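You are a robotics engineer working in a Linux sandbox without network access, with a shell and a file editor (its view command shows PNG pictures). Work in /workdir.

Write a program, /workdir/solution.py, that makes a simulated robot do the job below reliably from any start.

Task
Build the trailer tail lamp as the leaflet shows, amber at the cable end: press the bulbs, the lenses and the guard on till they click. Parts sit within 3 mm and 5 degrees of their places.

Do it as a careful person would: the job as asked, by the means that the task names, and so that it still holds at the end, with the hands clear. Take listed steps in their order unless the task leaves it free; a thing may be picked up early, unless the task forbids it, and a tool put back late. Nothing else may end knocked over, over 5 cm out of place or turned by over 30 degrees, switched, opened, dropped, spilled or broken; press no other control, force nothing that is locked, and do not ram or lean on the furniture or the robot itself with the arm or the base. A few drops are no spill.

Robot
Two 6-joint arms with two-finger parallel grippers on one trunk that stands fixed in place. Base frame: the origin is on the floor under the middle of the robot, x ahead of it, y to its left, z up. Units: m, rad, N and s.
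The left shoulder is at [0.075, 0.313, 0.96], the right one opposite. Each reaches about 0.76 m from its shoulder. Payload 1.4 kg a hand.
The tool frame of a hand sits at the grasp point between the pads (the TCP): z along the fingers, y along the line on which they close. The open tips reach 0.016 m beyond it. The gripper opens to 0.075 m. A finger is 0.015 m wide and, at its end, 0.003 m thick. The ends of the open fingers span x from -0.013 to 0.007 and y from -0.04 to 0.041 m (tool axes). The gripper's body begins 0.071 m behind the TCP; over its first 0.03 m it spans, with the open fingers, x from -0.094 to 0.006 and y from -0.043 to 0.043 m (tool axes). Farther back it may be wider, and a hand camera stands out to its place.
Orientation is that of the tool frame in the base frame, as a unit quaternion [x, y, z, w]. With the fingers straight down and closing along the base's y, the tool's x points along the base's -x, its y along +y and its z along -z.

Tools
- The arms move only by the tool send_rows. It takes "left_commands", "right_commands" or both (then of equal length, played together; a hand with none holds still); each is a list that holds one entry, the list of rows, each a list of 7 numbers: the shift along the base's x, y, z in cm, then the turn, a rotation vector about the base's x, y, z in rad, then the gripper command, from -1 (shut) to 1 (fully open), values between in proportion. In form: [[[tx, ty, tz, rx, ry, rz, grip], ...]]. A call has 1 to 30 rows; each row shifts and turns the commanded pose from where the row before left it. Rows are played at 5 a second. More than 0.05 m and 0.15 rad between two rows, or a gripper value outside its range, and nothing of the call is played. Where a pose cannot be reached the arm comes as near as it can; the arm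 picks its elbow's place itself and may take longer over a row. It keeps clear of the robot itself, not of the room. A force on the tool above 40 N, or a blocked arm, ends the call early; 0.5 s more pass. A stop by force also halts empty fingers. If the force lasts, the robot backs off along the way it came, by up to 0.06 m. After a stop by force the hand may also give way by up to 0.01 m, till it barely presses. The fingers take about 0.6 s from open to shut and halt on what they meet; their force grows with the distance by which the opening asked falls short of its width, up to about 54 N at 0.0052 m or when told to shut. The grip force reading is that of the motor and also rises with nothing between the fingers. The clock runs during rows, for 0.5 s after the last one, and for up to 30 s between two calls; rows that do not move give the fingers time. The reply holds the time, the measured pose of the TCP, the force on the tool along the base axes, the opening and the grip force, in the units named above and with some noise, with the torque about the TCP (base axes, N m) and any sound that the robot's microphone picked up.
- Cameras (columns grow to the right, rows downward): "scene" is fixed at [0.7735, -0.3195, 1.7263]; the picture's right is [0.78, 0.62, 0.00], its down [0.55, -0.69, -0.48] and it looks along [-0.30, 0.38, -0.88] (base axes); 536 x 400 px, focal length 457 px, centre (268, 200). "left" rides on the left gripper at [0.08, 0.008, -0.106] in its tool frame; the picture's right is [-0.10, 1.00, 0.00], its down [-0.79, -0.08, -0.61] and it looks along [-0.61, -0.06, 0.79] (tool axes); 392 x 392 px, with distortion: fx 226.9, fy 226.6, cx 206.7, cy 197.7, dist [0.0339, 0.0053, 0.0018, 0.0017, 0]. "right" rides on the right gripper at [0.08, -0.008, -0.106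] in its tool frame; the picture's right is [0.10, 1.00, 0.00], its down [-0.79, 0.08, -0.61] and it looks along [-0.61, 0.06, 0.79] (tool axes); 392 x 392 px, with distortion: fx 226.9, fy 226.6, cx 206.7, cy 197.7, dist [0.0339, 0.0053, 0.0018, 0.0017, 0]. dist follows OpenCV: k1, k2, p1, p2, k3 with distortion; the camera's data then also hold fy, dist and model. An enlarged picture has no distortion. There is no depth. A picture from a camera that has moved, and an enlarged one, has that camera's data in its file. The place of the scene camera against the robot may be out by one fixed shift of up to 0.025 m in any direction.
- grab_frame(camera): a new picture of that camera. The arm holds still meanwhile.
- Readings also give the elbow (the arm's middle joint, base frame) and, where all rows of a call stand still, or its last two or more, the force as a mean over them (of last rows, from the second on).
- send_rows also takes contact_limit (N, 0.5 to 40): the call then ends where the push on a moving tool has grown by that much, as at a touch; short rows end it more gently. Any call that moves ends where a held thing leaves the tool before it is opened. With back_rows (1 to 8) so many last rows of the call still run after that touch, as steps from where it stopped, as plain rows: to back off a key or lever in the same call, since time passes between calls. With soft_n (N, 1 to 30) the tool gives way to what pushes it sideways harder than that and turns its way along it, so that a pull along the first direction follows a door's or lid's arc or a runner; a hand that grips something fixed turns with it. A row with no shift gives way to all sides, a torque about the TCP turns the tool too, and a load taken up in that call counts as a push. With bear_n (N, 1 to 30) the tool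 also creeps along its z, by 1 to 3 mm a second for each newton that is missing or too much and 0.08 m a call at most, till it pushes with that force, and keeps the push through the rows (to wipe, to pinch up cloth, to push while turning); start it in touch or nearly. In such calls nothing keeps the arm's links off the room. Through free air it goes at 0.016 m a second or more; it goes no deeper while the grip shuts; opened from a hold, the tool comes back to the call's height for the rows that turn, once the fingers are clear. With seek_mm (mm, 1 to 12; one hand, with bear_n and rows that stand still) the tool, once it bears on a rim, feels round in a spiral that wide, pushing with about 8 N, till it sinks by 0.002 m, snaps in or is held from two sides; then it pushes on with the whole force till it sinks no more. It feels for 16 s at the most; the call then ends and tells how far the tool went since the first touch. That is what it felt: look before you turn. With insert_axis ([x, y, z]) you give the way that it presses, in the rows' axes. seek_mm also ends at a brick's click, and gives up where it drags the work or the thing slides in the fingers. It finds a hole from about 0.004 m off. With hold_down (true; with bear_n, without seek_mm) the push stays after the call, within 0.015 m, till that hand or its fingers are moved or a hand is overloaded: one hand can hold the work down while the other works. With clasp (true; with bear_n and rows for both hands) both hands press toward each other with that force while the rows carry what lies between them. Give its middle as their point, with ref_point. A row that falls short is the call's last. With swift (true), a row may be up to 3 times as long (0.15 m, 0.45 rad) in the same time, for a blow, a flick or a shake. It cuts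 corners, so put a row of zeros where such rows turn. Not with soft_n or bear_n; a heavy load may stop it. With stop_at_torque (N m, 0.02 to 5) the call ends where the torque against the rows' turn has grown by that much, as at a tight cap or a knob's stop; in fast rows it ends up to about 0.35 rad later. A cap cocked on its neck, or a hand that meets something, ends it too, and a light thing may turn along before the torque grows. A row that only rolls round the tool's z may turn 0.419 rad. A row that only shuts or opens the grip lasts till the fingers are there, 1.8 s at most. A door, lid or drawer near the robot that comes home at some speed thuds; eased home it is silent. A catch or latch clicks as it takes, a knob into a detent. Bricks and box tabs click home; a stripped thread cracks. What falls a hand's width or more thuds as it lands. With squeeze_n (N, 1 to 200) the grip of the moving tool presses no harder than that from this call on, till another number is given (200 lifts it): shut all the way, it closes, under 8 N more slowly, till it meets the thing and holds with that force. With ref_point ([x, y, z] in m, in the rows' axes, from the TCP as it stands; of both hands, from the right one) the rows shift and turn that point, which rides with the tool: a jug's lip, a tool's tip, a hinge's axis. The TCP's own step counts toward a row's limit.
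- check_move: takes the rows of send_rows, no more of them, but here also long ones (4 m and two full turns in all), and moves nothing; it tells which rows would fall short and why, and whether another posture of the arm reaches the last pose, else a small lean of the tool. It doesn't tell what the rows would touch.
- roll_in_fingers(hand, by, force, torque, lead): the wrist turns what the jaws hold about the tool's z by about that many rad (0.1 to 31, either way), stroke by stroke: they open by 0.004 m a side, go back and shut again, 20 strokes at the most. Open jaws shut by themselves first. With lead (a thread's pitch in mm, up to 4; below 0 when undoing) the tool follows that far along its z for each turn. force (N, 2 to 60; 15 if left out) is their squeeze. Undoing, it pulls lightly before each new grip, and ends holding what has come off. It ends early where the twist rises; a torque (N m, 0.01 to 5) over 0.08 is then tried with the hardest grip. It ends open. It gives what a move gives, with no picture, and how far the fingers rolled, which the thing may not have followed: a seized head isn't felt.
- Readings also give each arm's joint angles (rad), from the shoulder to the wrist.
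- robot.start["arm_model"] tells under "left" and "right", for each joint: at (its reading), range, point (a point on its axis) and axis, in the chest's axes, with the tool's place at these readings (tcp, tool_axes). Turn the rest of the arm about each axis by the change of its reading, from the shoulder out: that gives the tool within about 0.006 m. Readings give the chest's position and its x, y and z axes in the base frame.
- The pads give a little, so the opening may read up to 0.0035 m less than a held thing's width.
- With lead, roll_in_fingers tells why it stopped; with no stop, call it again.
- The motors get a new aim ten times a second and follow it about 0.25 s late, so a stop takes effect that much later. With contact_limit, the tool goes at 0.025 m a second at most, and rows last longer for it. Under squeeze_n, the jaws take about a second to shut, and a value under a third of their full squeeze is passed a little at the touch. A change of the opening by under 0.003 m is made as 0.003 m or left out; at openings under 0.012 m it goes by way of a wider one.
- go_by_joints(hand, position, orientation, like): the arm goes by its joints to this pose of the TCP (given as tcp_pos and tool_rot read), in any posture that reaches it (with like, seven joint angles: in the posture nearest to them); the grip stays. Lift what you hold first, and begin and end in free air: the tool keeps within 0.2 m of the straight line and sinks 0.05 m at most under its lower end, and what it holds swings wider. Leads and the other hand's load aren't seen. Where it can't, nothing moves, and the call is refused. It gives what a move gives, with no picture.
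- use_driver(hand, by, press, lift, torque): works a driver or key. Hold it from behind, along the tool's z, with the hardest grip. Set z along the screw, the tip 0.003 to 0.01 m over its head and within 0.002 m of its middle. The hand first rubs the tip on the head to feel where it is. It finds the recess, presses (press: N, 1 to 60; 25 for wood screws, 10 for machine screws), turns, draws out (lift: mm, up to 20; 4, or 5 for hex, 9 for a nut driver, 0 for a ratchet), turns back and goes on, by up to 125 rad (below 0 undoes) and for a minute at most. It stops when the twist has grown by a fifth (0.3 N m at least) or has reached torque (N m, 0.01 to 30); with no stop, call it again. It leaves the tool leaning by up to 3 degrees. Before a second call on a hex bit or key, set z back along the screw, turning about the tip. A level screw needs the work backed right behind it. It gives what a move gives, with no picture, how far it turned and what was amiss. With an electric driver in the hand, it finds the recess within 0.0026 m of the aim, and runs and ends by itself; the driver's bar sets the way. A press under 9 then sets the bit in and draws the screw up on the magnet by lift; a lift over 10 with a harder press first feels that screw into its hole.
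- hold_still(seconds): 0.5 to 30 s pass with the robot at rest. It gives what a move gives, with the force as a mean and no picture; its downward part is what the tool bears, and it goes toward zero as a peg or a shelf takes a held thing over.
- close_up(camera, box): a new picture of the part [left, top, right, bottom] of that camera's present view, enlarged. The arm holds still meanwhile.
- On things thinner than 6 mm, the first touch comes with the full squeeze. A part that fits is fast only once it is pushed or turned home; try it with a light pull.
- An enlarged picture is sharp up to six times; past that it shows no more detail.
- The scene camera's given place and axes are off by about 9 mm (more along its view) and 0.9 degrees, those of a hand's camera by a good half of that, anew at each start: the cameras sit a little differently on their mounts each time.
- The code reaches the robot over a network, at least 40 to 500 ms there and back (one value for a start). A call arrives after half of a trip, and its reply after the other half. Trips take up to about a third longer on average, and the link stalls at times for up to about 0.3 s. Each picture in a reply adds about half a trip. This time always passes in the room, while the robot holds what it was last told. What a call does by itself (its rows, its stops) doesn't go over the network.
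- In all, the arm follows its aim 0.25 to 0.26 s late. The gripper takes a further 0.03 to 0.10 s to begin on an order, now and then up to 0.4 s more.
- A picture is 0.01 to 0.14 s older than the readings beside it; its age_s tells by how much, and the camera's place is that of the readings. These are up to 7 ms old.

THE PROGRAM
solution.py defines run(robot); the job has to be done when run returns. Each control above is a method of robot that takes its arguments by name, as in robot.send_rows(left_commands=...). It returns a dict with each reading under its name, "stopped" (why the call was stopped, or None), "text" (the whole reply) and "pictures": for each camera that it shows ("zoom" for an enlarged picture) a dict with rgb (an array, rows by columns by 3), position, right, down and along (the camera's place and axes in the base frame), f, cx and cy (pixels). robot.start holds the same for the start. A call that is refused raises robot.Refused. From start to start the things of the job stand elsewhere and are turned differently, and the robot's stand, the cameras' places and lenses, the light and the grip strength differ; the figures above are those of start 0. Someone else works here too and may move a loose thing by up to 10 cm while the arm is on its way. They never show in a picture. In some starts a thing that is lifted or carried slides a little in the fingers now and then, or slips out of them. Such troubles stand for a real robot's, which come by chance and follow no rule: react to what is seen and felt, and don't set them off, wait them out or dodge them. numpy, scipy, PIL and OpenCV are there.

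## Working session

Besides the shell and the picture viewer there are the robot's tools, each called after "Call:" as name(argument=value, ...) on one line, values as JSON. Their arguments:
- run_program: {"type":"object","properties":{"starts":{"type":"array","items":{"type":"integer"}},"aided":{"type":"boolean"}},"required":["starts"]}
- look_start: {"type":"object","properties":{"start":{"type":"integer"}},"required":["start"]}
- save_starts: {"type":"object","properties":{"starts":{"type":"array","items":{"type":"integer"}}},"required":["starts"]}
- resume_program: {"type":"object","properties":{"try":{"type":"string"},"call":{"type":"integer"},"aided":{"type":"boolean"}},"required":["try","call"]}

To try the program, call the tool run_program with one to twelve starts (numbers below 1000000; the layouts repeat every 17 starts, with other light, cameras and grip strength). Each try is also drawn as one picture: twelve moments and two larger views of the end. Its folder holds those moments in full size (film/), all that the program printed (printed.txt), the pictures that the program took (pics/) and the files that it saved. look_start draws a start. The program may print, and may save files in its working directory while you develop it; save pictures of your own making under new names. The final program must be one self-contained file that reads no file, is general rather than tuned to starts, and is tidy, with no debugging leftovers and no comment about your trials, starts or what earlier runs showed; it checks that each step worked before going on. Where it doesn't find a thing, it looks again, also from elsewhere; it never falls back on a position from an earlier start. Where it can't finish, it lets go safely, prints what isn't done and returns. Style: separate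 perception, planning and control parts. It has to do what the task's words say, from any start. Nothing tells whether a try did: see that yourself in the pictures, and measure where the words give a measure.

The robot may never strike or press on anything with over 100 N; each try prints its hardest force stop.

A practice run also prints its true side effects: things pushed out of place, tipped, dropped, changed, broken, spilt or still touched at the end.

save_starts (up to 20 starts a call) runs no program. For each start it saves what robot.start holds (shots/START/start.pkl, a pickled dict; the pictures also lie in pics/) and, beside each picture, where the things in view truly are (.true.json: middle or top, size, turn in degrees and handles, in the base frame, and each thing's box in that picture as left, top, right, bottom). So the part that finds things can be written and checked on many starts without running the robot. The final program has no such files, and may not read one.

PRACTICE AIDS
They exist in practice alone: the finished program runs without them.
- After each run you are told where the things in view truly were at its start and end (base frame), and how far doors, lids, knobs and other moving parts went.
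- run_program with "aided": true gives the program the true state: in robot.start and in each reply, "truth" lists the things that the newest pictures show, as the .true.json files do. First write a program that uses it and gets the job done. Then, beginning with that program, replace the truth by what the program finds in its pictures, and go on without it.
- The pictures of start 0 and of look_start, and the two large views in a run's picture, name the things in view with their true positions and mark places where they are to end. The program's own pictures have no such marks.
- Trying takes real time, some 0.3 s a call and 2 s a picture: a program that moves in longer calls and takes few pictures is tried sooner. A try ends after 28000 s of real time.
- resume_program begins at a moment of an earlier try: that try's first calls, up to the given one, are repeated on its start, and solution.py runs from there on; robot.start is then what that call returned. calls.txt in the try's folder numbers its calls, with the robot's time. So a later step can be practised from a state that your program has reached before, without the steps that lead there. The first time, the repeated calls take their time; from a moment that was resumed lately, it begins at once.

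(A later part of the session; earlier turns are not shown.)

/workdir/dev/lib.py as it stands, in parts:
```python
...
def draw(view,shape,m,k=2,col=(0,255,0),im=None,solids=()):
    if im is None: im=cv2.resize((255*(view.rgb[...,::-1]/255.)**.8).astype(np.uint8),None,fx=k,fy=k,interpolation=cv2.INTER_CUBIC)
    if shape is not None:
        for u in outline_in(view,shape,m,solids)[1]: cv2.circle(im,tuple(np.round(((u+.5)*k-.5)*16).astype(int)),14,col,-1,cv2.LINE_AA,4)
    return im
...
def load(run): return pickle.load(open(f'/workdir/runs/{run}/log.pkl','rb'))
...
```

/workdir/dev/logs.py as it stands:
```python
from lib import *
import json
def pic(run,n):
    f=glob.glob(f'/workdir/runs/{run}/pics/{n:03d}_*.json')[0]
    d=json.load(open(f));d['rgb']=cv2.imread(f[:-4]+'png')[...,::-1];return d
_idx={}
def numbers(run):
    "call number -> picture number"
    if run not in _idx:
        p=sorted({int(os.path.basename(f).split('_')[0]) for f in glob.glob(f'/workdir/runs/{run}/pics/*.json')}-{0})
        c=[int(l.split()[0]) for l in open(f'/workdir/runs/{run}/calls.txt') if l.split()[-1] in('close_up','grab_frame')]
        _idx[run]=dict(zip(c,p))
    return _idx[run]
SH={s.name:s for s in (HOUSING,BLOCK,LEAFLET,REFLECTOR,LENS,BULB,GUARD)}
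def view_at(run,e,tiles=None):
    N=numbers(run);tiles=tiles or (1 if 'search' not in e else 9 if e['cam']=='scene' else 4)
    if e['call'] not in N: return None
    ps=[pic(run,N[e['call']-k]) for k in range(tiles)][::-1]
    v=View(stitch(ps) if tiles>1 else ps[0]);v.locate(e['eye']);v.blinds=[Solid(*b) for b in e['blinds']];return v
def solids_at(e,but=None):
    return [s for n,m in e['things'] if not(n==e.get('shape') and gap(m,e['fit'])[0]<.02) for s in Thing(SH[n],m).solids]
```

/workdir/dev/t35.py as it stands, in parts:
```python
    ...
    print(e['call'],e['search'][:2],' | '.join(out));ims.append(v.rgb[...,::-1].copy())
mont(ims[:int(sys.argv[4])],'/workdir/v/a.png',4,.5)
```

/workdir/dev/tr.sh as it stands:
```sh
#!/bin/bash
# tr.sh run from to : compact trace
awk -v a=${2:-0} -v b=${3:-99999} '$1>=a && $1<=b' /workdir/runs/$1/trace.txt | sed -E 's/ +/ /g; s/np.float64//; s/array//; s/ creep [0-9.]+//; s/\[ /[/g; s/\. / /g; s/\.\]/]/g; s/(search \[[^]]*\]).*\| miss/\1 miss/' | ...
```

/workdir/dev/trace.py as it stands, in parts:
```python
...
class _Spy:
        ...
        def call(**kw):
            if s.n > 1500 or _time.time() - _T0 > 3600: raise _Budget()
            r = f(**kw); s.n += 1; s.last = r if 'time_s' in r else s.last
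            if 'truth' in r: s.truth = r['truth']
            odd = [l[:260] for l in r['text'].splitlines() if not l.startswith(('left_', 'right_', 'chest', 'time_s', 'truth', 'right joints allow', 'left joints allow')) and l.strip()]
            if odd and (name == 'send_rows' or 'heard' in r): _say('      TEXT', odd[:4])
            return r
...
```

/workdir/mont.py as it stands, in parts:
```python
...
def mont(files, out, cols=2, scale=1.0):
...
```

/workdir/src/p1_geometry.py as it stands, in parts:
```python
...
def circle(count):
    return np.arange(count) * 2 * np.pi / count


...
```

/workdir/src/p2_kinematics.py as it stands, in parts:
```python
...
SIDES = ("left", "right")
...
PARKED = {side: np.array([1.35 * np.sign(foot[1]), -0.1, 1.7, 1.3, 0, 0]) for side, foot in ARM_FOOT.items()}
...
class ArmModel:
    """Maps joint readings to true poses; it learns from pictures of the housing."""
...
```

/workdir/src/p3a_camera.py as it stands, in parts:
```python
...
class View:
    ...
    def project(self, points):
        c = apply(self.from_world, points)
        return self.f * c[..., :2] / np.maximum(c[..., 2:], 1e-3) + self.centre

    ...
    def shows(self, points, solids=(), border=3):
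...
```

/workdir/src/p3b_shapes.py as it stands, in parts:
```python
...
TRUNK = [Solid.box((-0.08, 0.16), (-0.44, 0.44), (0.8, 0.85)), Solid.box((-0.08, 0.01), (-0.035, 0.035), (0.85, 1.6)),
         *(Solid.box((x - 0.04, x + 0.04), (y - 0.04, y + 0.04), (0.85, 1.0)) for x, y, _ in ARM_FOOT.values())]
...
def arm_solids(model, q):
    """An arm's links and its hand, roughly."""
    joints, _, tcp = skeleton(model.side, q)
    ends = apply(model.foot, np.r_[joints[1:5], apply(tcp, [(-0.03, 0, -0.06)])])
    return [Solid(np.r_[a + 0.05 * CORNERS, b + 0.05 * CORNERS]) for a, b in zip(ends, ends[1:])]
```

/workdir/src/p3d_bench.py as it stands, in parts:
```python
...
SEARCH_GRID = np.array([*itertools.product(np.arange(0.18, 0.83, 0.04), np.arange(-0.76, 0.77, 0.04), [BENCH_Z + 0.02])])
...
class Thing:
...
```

View /workdir/runs/021_start26/film.png

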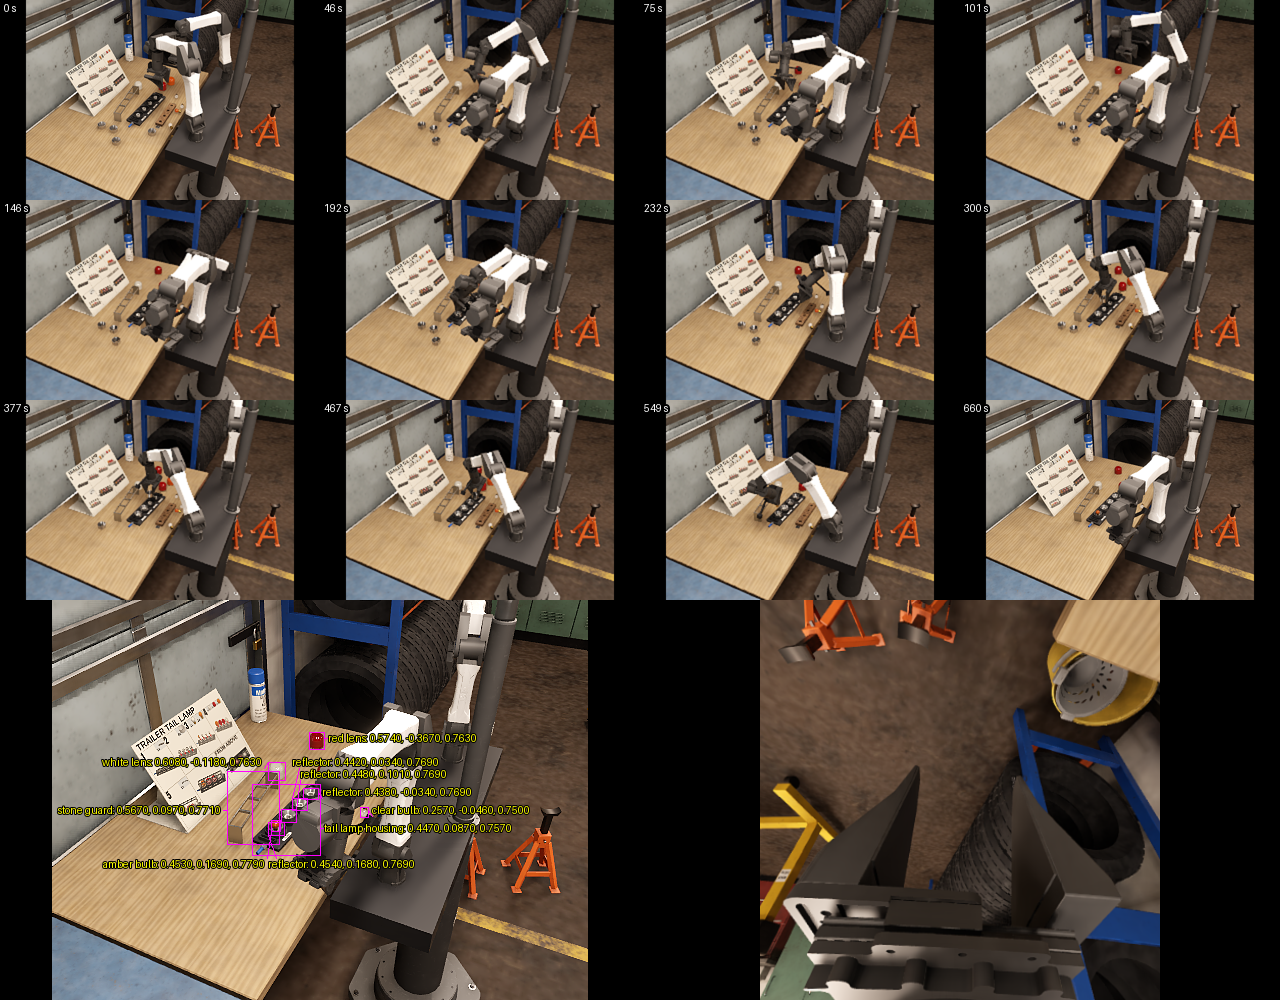

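```bash
cd /workdir && sed -n 25,90p runs/012_start8/printed.txt | cut -c1-200; echo; sed -n 15,66p runs/014_start8/printed.txt | cut -c1-200
```

```text
   hover (array([-102.,   -1.,   58.]), 1) housing moved [0. 0. 0.]
     down [-1.1  0.8 12.3] [ 0.7 -0.7  1.8] 23.2
     down [-0.9  0.9  8.9] [-2.  -0.5  2.2] 23.2
     down [-0.6  1.1  6.2] [-0.3 -0.5  1.9] 23.2
     down [0.6 0.9 5. ] [-2.2 -1.   2.7] 23.2
     down [0.7 0.7 2.3] [1.3 0.  2.9] 23.2
     down [0.8 0.7 1.9] [0.3 0.  2.3] 23.2
     down [0.6 0.7 1.4] [-2.7 -1.3  4.9] 23.2
     down [0.6 0.7 1.3] [-1.7 -1.6  7.1] 23.2
     down [0.6 0.7 1.3] [-2.9 -0.6  8.8] 23.2
     down [0.6 0.7 1.2] [-3.1 -1.6 10.1] 23.2
     down [0.6 0.7 1.1] [-1.8 -0.8 12.3] 23.2
     down [0.7 0.7 0.8] [-3.8 -0.4 13.8] 23.2
     down [0.7 0.8 0.7] [-4.2 -1.5 15.8] 23.2
     down [0.7 0.8 0.6] [-5.6 -0.9 18.4] 23.2
   down (array([-102.,   -1.,   43.]), 2) housing moved [0. 0. 0.]
   after (array([-102.,    0.,   39.]), 0) housing moved [0. 0. 0.]
   arrive [-0.   2.   1.1] [-0.2  1.1 -0.1] [-0.3 -0.1 -0.9]
     poke [-0.4 -0.3  3. ] [-0.2  0.2  2.9]
     poke [-0.  -0.3 -1.7] [-3.9 -0.6  2.6]
     poke [-0.1 -0.3 -1.9] [0.4 0.5 5.5]
     poke [-0.  -0.3 -1.9] [0.9 0.8 8.3]
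     poke [ 0.2 -0.3 -2.1] [-0.5  0.3  9.7]
     poke [ 0.3 -0.3 -2.3] [-1.2  1.1 13.2]
     poke [ 0.3 -0.8 -2.6] [ 1.1  1.1 16.6]
      TEXT 112 ['heard: snap'] ["left joints allow a turn about the tool's z of", 'heard']
     poke [-0.  -0.7 -3.7] [ 0.5 -0.1 18.6]
     poke [-0.2 -0.5 -4. ] [-0.2  0.5 21.9]
     poke [-0.2 -0.5 -4.1] [-2.   0.4 23.8]
     poke [-0.  -0.5 -4.1] [-2.9  0.1 27. ]
     poke [-0.3 -0.5 -5. ] [-2.4 -0.2 27.9]
     poke [-1.3 -0.6 -7.1] [-1.8  0.2 31.5]
   poked (array([-102.,    0.,   38.]), 0) housing moved [0. 0. 0.]
   pre 0.7887128754313851 0.7475728155339806 [-0.6  0.4  0.8]
   arrive [-0.7  1.9 -0.7] [ 0.3 -0.3  0.2]
   relaxed [-0.7  0.2  0.3]
closed tcp [263.7 248.6 782.1] w 23.2 F [ 2.14 -0.25 -0.9 ] g 15.2 stop None
   held 0.9759036144578314 [ -0.5  -0.1   0.5  -3.7 -23.7   0. ] sd [0.1 0.3 0.4 6.1 5.  1. ]
   housing 0.7605633802816901 [ 0.2  0.6 -0.  -1.1 -2.5  0.1]
   held 0.963855421686747 [-0.1  0.2  0.1 -1.4 -5.3  0. ] sd [0.1 0.3 0.4 6.3 4.9 1. ]
   arrive [ 0.4 -4.3  0.7] [0.9 0.8 0.2] [-0.5  1.  -0.1] [0.1 0.9 0.3] [1.3 0.8 0.7] [-0.1  0.9 -0.3]
   hover (array([-35.,   1.,  53.]), 1) housing moved [0. 0. 0.]
     down [-0.8  1.  11.6] [-0.2  0.4  2.4] 23.2
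     down [-0.3  1.   8.8] [ 0.  -0.1  2. ] 23.2
     down [-0.2  1.   7. ] [1.1 0.8 2.4] 23.2
     down [-0.4  1.   2.9] [1.9 0.1 1.8] 23.2
     down [-0.5  0.9  0.9] [0.4 0.3 3. ] 23.2
     down [-0.5  0.9  0.8] [-0.7  0.4  4.6] 23.2
     down [-0.5  0.9  0.8] [-0.4  0.1  6.8] 23.2
   down (array([-34.,   0.,  39.]), 1) housing moved [0. 0. 0.]
   after (array([-34.,   0.,  39.]), 0) housing moved [0. 0. 0.]
   arrive [-0.2  0.   0.2]
     poke [-0.7  0.1  2.7] [0.2 0.9 2. ]
     poke [-0.7  0.1 -1.7] [1.4 0.5 2.5]
     poke [-0.5  0.1 -1.9] [0.2 0.5 5.5]
     poke [-0.4  0.1 -2. ] [0.3 0.5 8.1]
     poke [-0.3  0.  -2.3] [-0.1  1.9  9.6]
     poke [-0.1 -0.  -2.5] [-0.3 -0.4 13.2]
     poke [-0.1 -0.  -2.6] [-0.1  1.  14.8]
      TEXT 172 ['heard: snap'] ["left joints allow a turn about the tool's z of", 'heard']
     poke [-0.3  0.1 -3.7] [-1.   0.3 17.2]
     poke [-0.3  0.1 -3.9] [-1.2  0.3 20.5]
     poke [-0.1  0.1 -4. ] [-1.4  0.9 23.6]
     poke [-0.2  0.1 -4.2] [-3.   0.6 26.2]
     poke [-0.5  0.1 -4.8] [-3.   1.9 29.2]
     poke [-1.6  0.3 -7.3] [-3.2  0.7 30.6]

     down [-0.2 -0.2  3.2] [ 0.3 -0.1  1.8] 55.2
     down [ 0.5 -0.3  2.5] [-0.7  0.2  3.6] 55.2
     down [ 0.4 -0.2  2.2] [-1.4  0.2  6. ] 55.2
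     down [ 0.6 -0.2  2.1] [-3.  -1.1  9.1] 55.2
   down (array([-34.,   1.,  46.]), 1) housing moved [0. 0. 0.]
   after (array([-34.,   0.,  46.]), 0) housing moved [0. 0. 0.]
   arrive [ 1.  -0.1  0.8]
     poke [0.3 0.2 3.5] [-1.6 -1.   2.6]
     poke [ 0.4  0.2 -0.6] [ 0.1 -1.7  4.1]
     poke [ 0.3  0.3 -1. ] [ 0.2 -1.3  6.8]
     poke [ 0.4  0.3 -1.1] [ 1.3 -0.2  8.9]
     poke [ 0.6  0.3 -1.2] [ 1.   0.  10.4]
     poke [ 0.6  0.3 -1.4] [ 0.7 -0.4 12.9]
     poke [ 0.9  0.3 -1.5] [-0.1 -0.8 15.4]
      TEXT 70 ['heard: snap'] ["left joints allow a turn about the tool's z of", 'heard']
     poke [ 0.7  0.2 -2.3] [-2.1  0.7 18.3]
   poked (array([-34.,   0.,  45.]), 0) housing moved [0. 0. 0.]
   pre 0.853138373731184 0.8666666666666667 [1.2 0.8 1.5]
   arrive [-0.1 -0.5  1. ]
   relaxed [-0.2 -0.5  1. ]
closed tcp [494.  269.4 809.3] w 5.6 F [-6.03 -0.04  0.07] g 34.0 stop None
   held 0.8633540372670807 [-0.5  0.4 -1.7  5.1 -0.4  9.2] sd [0.1 0.3 0.2 4.  2.5 1.7]
   housing 0.6563517915309446 [-0.5  0.7 -0.2  4.8 -0.1  1.8]
   held 0.8404907975460123 [-0.2 -0.3 -0.2 -1.1  4.6 -0.6] sd [0.1 0.3 0.2 3.5 2.1 1.4]
   arrive [ 1.   3.7 -1.7] [ 0.3 -0.2 -0.4]
   hover (array([ 0.,  1., 66.]), 0) housing moved [0. 0. 0.]
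     down [ 0.6 -0.1 13.4] [0.6 0.2 0.2] 5.6
     down [ 0.2 -0.2 10.7] [ 0.5  0.5 -0.2] 5.6
     down [-0.2 -0.1  7.2] [0.3 0.2 0.5] 5.6
     down [-0.  -0.1  4.5] [0.6 0.  1.1] 5.6
     down [ 0.  -0.1  1.5] [0.  0.7 0.9] 5.6
     down [ 0.1 -0.1  0.5] [0.4 0.8 1.5] 5.6
     down [-0.1 -0.1 -0. ] [2.1 0.1 3.6] 5.6
     down [-0.2 -0.  -0.3] [1.9 1.1 5.4] 5.6
     down [-0.2 -0.  -0.3] [ 1.5 -0.3  7. ] 5.6
     down [-0.2 -0.  -0.5] [2.2 0.9 7.7] 5.6
     down [-0.3 -0.  -0.8] [ 1.8 -0.4 10.4] 5.6
     down [-0.2 -0.  -0.8] [ 2.7 -0.4 12. ] 5.6
   down (array([ 0.,  0., 50.]), 0) housing moved [0. 0. 0.]
   after (array([ 0.,  0., 50.]), 0) housing moved [0. 0. 0.]
   arrive [0.3 0.8 3.3] [ 1.  -0.4  0.4] [-0.9  0.4 -1.2]
     poke [0.  0.1 3.4] [ 0.1 -0.1  2.3]
     poke [-1.   0.5 -2. ] [-1.4  0.5  2.1]
     poke [-0.7  0.2 -2.9] [0.6 0.4 4.9]
     poke [-0.5  0.1 -3.1] [ 0.5 -0.9  8.9]
     poke [-0.3 -0.2 -3.4] [ 2.9 -0.7 10.9]
     poke [ 0.   0.3 -3.4] [-0.1 -0.9 13.2]
     poke [ 0.3  0.7 -3.4] [-0.2 -0.7 15.7]
     poke [ 0.1  0.6 -3.7] [-0.8 -1.  17.9]
      TEXT 128 ['heard: snap'] ["left joints allow a turn about the tool's z of", 'heard']
     poke [-0.1  0.9 -4.9] [-1.2 -1.  21.5]
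   poked (array([ 0.,  0., 49.]), 0) housing moved [0. 0. 0.]
```

```bash
cd /workdir/dev && python3 - <<'E'
from logs import *
for e in load('021_start26'):
    if e['call']>=232 and e.get('truth'):
        print(e['call'],e.get('shape'),[(t['name'][:9],t['centre'],t.get('tilt')) for t in e['truth'] if 'amber bulb' in t['name']])
E
```

```text
232 bulb [('amber bul', [0.326, 0.249, 0.795], 79)]
235 housing [('amber bul', [0.453, 0.171, 0.847], 1)]
236 bulb [('amber bul', [0.453, 0.171, 0.847], 1)]
251 housing [('amber bul', [0.452, 0.169, 0.779], 0)]
273 housing [('amber bul', [0.453, 0.169, 0.779], 0)]
```

```bash
cd /workdir && dev/tr.sh 021_start17 | grep -v "fit housing sup 0.[789]\|in hand\|inspect" | tail -32; echo; dev/tr.sh 021_start20 150 | grep -v "fit housing sup 0.[789]" | head -40
```

```text
 93 fit reflector sup 0.92 q 0.86 [-0.1 -0.1 0.1] [4 2 -1]
 96 miss v 0.6/0.9 0.6/0.9
 96 shut 0.0
 98 !!! SETBACK the fingers missed the reflector
 98 FETCH left cost 0.0 tilt 11 az -68 at [442 344 740] w 46
 102 fit reflector sup 0.02 q 0.07 [-8.9 -21.1 4.5] [0 -0 -0]
 102 !!! LOST reflector [441.5 343.8 740 ]
 107 search [453 354 760] miss [] cpu 0
 107 FETCH left cost 0.2 tilt 41 az -40 at [564 471 740] w 46
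 110 fit reflector sup 0.90 q 0.82 [-1.5 -2 0.7] [-6 -3 -1]
 113 miss 1.2/2.2 0.8/-0.5 |
 113 fit reflector sup 0.77 q 0.73 [0.5 -0.5 0.1] [-8 -4 0]
 116 miss v 0.2/-1.0 0.2/-1.0
 116 shut 44.8
 118 fit reflector sup 0.66 q 0.62 [-0 -0.5 0 ] [-0 2 0]
 118 PUT left cost 0.0 tilt 42 az -47 at [512 87 769] w 46
 122 fit reflector sup 0.70 q 0.65 [0.5 -0 0.1] [-1 -7 0]
 132 miss 1.6/3.0 1.9/-2.0 0.7/-1.0 1.4/0.3 0.4/0.0 | v 0.7/-0.2 0.7/-0.2
 132 fit housing sup 0.64 q 0.43 [0.2 -0.1 -0.4] [3 -6 2]
 133 fit reflector sup 0.90 q 0.84 [-0.7 1.2 1.5] [-4 -3 -0]
 133 === FIT reflector 0.102 t=326
 133 FETCH None
 133 !!! SETBACK no reflector can be taken
 133 FETCH None
 133 !!! SETBACK no reflector can be taken
 133 FETCH None
 133 !!! SETBACK no reflector can be taken
 133 FETCH None
 133 !!! SETBACK no reflector can be taken
 133 FETCH None
 133 !!! SETBACK no reflector can be taken
 135 END t=337 cpu=21

 151 miss 1.4/3.2 0.7/2.4 |
 151 fit reflector sup 0.92 q 0.85 [-0 0 1.6] [8 -1 -2]
 155 miss v 4.0/11.3 3.9/6.1 3.1/-0.3 3.1/-0.3
 155 !!! SETBACK the fingers missed the reflector
 155 FETCH right cost 0.0 tilt 22 az 19 at [599 -161 740] w 46
 158 fit reflector sup 0.93 q 0.87 [-0.1 -0.7 1.9] [5 -4 -2]
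 164 miss 0.7/4.0 1.6/4.6 2.4/4.4 1.3/3.6 1.0/1.1 |
 164 fit reflector sup 0.93 q 0.86 [-0.2 0.2 1.3] [5 -3 -2]
 167 miss v 1.4/0.4 1.4/0.4
 167 shut 44.9
 169 fit reflector sup 0.91 q 0.83 [0.3 0 0.1] [0 -0 0]
 169 in hand [1.3 0.2 -1.1 -0.5 0.5 -5.1]
 169 PUT right cost 0.0 tilt 22 az -89 at [443 -343 769] w 46
 173 fit reflector sup 0.88 q 0.77 [-0 -0.1 -0 ] [-1 2 -0]
 173 in hand [1.3 0.2 -1.2 -2.2 1.6 -4.5]
 180 miss 1.4/5.9 0.4/-0.7 | v 0.5/-0.5 0.5/-0.5
 181 fit reflector sup 0.93 q 0.88 [-0.5 0.6 1.9] [-1 0 -0]
 181 inspect True
 181 === FIT reflector 0.034 t=404
 181 FETCH right cost 0.2 tilt 42 az 38 at [650 -72 740] w 46
 185 fit reflector sup 0.94 q 0.85 [-2.3 0.4 1.9] [6 -0 -0]
 187 miss 0.5/2.5 |
 187 fit reflector sup 0.81 q 0.81 [0.1 0.2 1.2] [8 -0 0]
 191 miss v 0.8/3.7 0.8/-0.2 0.8/-0.2
 191 shut 45.2
 193 fit reflector sup 0.83 q 0.78 [1.4 0.4 0.5] [1 -1 -0]
 193 in hand [2.2 0.1 0.4 -0.1 0.2 -1.3]
 193 PUT right cost 0.0 tilt 42 az -89 at [443 -411 769] w 46
 197 fit reflector sup 0.62 q 0.64 [-0.1 -0.2 0.5] [-24 0 -0]
 197 in hand [2.2 0.2 0.9 -0.5 24.5 -1.1]
 206 miss 1.3/2.5 0.9/-0.0 0.6/0.4 | v 0.2/1.4 0.1/-0.8 0.1/-0.8
 207 fit reflector sup 0.91 q 0.86 [-0.8 1.2 1.8] [-5 -2 0]
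 207 inspect True
 207 === FIT reflector 0.102 t=458
 207 FETCH right cost 0.5 tilt 32 az -24 at [646 -278 740] w 46
 210 fit reflector sup 0.90 q 0.85 [-3.2 -3.1 1.2] [-2 -3 -1]
 212 miss 0.8/0.5 |
 212 fit reflector sup 0.91 q 0.80 [-0.1 0.2 1.3] [-1 -0 -0]
 216 miss v 0.8/1.0 1.4/-0.1 1.4/-0.1
 216 shut 45.2
```

```bash
cd /workdir && dev/tr.sh 021_start25 | grep "search\|FIT\|FETCH\|PUT\|SETB" | head -50; grep search runs/021_start25/trace.txt | tail -1
```

```text
 13 search [373 204 760] miss ['reflector', 'block', 'bulbamber', 'bulbclear'] cpu 7
 46 search [344 676 760] miss ['reflector', 'block', 'bulbamber', 'bulbclear'] cpu 1
 51 search [739 640 760] miss ['reflector', 'block', 'bulbamber', 'bulbclear'] cpu 1
 57 search [500 362 760] miss ['reflector', 'block', 'bulbamber', 'bulbclear'] cpu 1
 64 search [222 -153 760] miss ['reflector', 'block', 'bulbamber', 'bulbclear'] cpu 1
 70 search [539 121 760] miss ['reflector', 'block', 'bulbamber', 'bulbclear'] cpu 1
 116 search [302 -519 760] miss ['reflector', 'block', 'bulbamber', 'bulbclear'] cpu 1
 121 search [500 -239 760] miss ['reflector', 'block', 'bulbamber', 'bulbclear'] cpu 1
 126 search [579 -639 760] miss ['reflector', 'block', 'bulbamber', 'bulbclear'] cpu 1
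 132 search [498 480 760] miss ['reflector', 'block', 'bulbamber', 'bulbclear'] cpu 1
 139 search [539 -39 760] miss ['reflector', 'block', 'bulbamber', 'bulbclear'] cpu 1
 145 search [302 -679 760] miss ['reflector', 'block', 'bulbamber', 'bulbclear'] cpu 1
 151 search [738 -630 760] miss ['reflector', 'block', 'bulbamber', 'bulbclear'] cpu 1
 151 === FIT reflector -0.102 t=342
 151 FETCH left cost 0.0 tilt 11 az 99 at [440 579 740] w 46
 163 PUT left cost 0.0 tilt 12 az -90 at [373 306 769] w 46
 176 === FIT reflector -0.034 t=405
 176 FETCH left cost 0.0 tilt 11 az 96 at [454 490 740] w 46
 189 search [458 484 760] miss ['reflector', 'block', 'bulbamber', 'bulbclear'] cpu 1
 195 search [458 630 760] miss ['reflector', 'block', 'bulbamber', 'bulbclear'] cpu 2
 200 search [565 390 760] miss ['reflector', 'block', 'bulbamber', 'bulbclear'] cpu 1
 205 search [347 353 760] miss ['bulbclear'] cpu 5
 205 FETCH left cost 0.0 tilt 12 az 56 at [528 438 740] w 46
 216 PUT left cost 0.0 tilt 12 az -90 at [374 239 769] w 46
 231 === FIT reflector 0.034 t=537
 231 FETCH left cost 0.0 tilt 21 az -6 at [568 376 740] w 46
 242 PUT left cost 0.0 tilt 22 az -90 at [374 171 769] w 46
 256 === FIT reflector 0.102 t=597
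 256 FETCH None
 256 !!! SETBACK no reflector can be taken
 256 FETCH None
 256 !!! SETBACK no reflector can be taken
 256 FETCH None
 256 !!! SETBACK no reflector can be taken
 256 FETCH None
 256 !!! SETBACK no reflector can be taken
 256 FETCH None
 256 !!! SETBACK no reflector can be taken
 205   search [347. 353. 760.] lea0.91(658,273) gua0.89(487,251) lenr0.89(478,32) lena0.92(432,-166) lenr0.70(628,-202) lenc0.80(598,-109) ref0.74(567,376) ref0.73(527,437) ref0.62(149,249) blo0.70(259,205) bula0.79(259,178) bulc0.98(258,233) bulc0.82(301,302) | miss ['bulbclear'] cpu 5
```

```bash
cd /workdir && grep "search" runs/021_start17/trace.txt | cut -c1-330; dev/tr.sh 021_start17 80 97; dev/tr.sh 021_start20 216 ; cd dev; cat > sh.py <<'E'
"sh.py run cols scale call... : pictures of these calls with fits drawn"
from logs import *
run=sys.argv[1];L=load(run);ims=[]
for c in sys.argv[4:]:
    r=run
    if ':' in c: r,c=c.split(':');L=load(r)
    es=[e for e in L if e['call']==int(c)]
    if not es: im=pic(r,numbers(r)[int(c)])['rgb'][...,::-1].copy()
    else:
        e=es[-1];v=view_at(r,e);k=2 if v.size[0]<500 else 1
        if 'search' in e:
            im=draw(v,None,None,k)
            for n,m in e['things']: draw(v,SH[n],m,k,im=im)
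        else: im=draw(v,SH[e['shape']],e['fit'],k,solids=solids_at(e) if not e['held'] or e['shape']=='housing' else ())
    im=cv2.resize(im,(784,784*im.shape[0]//im.shape[1]),interpolation=cv2.INTER_AREA);cv2.putText(im,c,(8,30),0,1,(0,255,255),2);ims.append(im)
mont(ims,'/workdir/v/a.png',int(sys.argv[2]),float(sys.argv[3]))
E
python3 sh.py 021_start17 3 .65 93 102 107 021_start25:57 021_start25:64 021_start25:205
```

```text
  13   search [488. 112. 760.] lea0.96(727,221) gua0.92(570,192) lenr0.83(672,-75) lena0.86(665,-191) lenr0.89(761,-99) lenc0.77(707,35) ref0.74(321,578) ref0.74(383,401) ref0.69(440,345) ref0.69(560,470) blo0.88(411,42) bula0.83(392,4) bulc0.85(326,58) bulc0.79(419,-35) bulc0.84(292,177) | miss [] cpu 10
 107   search [453. 354. 760.] lea0.96(727,221) gua0.92(570,192) lenr0.83(672,-75) lena0.86(665,-191) lenr0.89(761,-99) lenc0.77(707,35) ref0.63(563,470) blo0.88(411,42) bula0.83(392,4) bulc0.85(326,58) bulc0.79(419,-35) bulc0.84(292,177) ref0.68(515,298) | miss [] cpu 0
 86 miss 1.6/2.5 0.5/0.2 | v 0.8/0.3 0.8/0.3
 86 fit housing sup 0.83 q 0.71 [0.6 -0.1 0.6] [3 -8 2]
 87 fit reflector sup 0.94 q 0.91 [-1 0.6 2.4] [0 -1 0]
 87 inspect True
 87 === FIT reflector 0.034 t=215
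 87 FETCH left cost 0.0 tilt 12 az 81 at [440 345 740] w 46
 91 fit reflector sup 0.94 q 0.86 [1.4 -1.2 0.3] [6 1 -0]
 93 miss 0.2/0.1 |
 93 fit reflector sup 0.92 q 0.86 [-0.1 -0.1 0.1] [4 2 -1]
 96 miss v 0.6/0.9 0.6/0.9
 96 shut 0.0
 216 miss v 0.8/1.0 1.4/-0.1 1.4/-0.1
 216 shut 45.2
 217 TEXT ['stopped in row 16 (right hand): the held thing left the tool; the commanded pose is now the measured one']
 217 !!! SETBACK the right arm was stopped: stopped in row 16 (right hand): the held thing left the tool; the commanded pose is now the measured one
 217 !!! LOST reflector [636.1 -280 772.2]
 222 search [626 -280 760] miss [] cpu 1
 222 FETCH None
 222 !!! SETBACK no reflector can be taken
 222 FETCH None
 222 !!! SETBACK no reflector can be taken
 222 FETCH None
 222 !!! SETBACK no reflector can be taken
 222 FETCH None
 222 !!! SETBACK no reflector can be taken
 222 FETCH None
 222 !!! SETBACK no reflector can be taken
 224 END t=493 cpu=49
```

View /workdir/v/a.png

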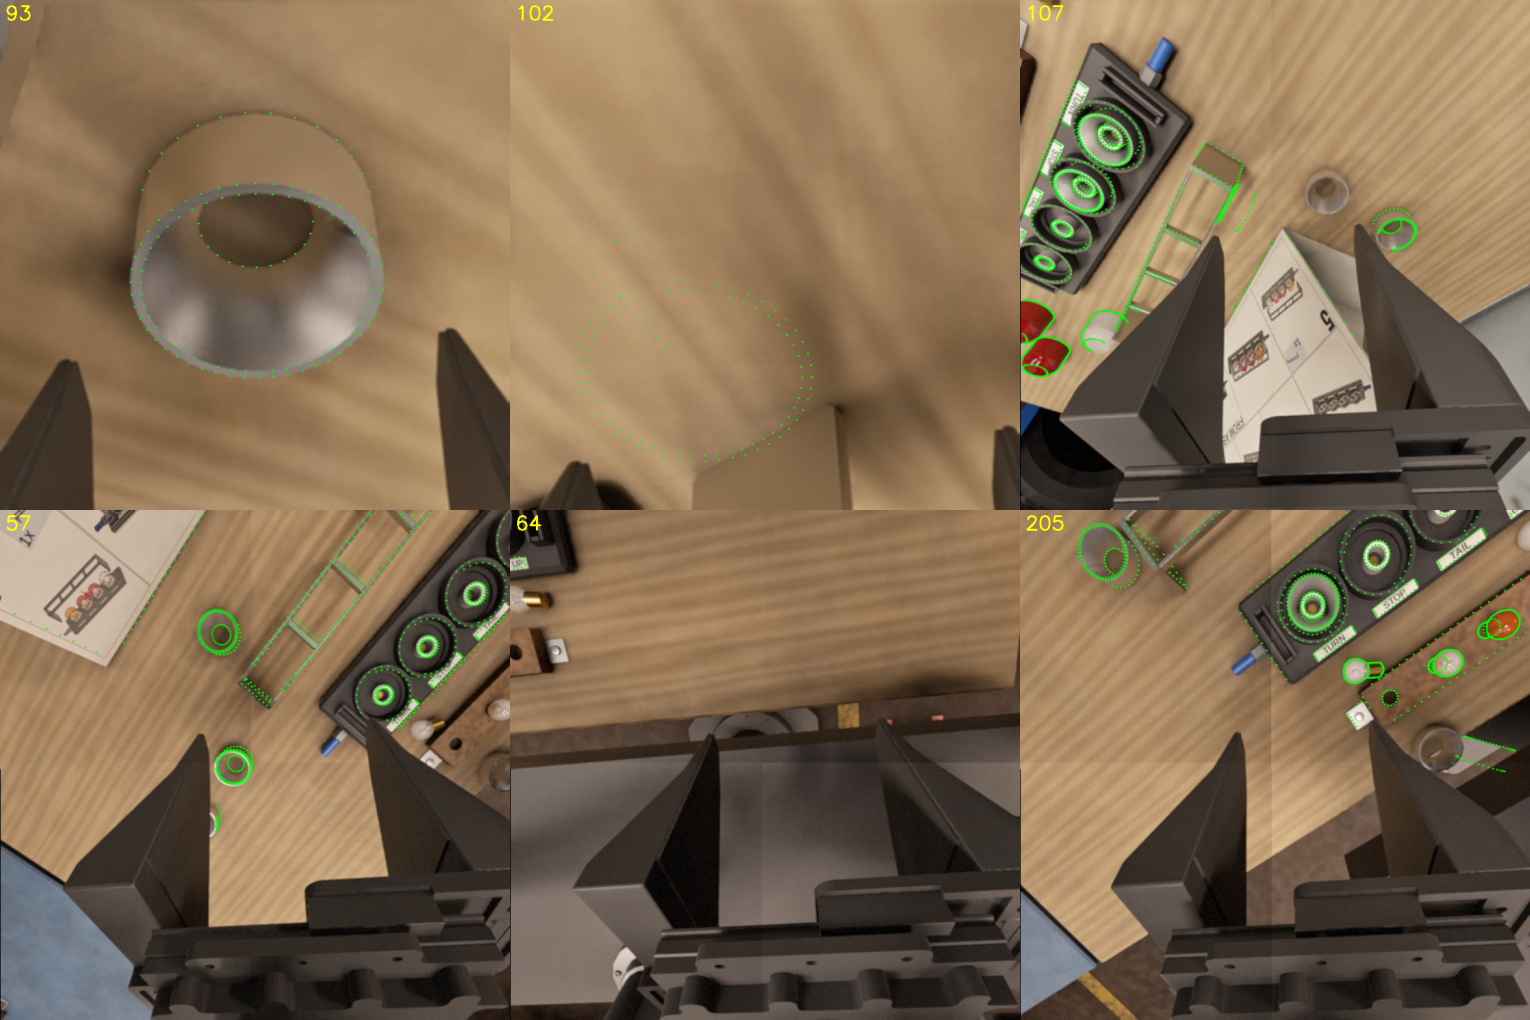

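```bash
cd /workdir/dev; grep "222   search" ../runs/021_start20/trace.txt; cat > t37.py <<'E'
from logs import *
run='021_start25';e=load(run)[0];v=view_at(run,e)
models={s:ArmModel(s,np.eye(4)) for s in SIDES}
rs=TRUNK+[x for s in SIDES for x in arm_solids(models[s],PARKED[s])]
seen=v.shows(SEARCH_GRID,rs+[s for n,m in e['things'] for s in Thing(SH[n],m).solids],border=50)
im=draw(v,None,None,1)
for p,s in zip(v.project(SEARCH_GRID),seen): cv2.circle(im,tuple(p.astype(int)),4,(0,255,0) if s else (0,0,255),-1)
e=[e for e in load('021_start20') if e['call']==222][0];v=view_at('021_start20',e);im2=draw(v,None,None,1)
for n,m in e['things']: draw(v,SH[n],m,1,im=im2)
mont([cv2.resize(im,None,fx=.6,fy=.6,interpolation=cv2.INTER_AREA),im2[:700,:700]],'/workdir/v/a.png',2,1)
E
python3 t37.py
```

```text
 222   search [ 626. -280.  760.] lea0.90(704,-445) gua0.85(545,-408) lena0.87(309,-597) lenr0.83(471,-622) lenr0.84(623,-727) lenc0.82(610,-620) blo0.92(321,-400) bula0.81(274,-352) bulc0.86(308,-160) bulc0.94(342,-545) bulc0.93(260,-289) ref0.76(659,-286) | miss [] cpu 1
```

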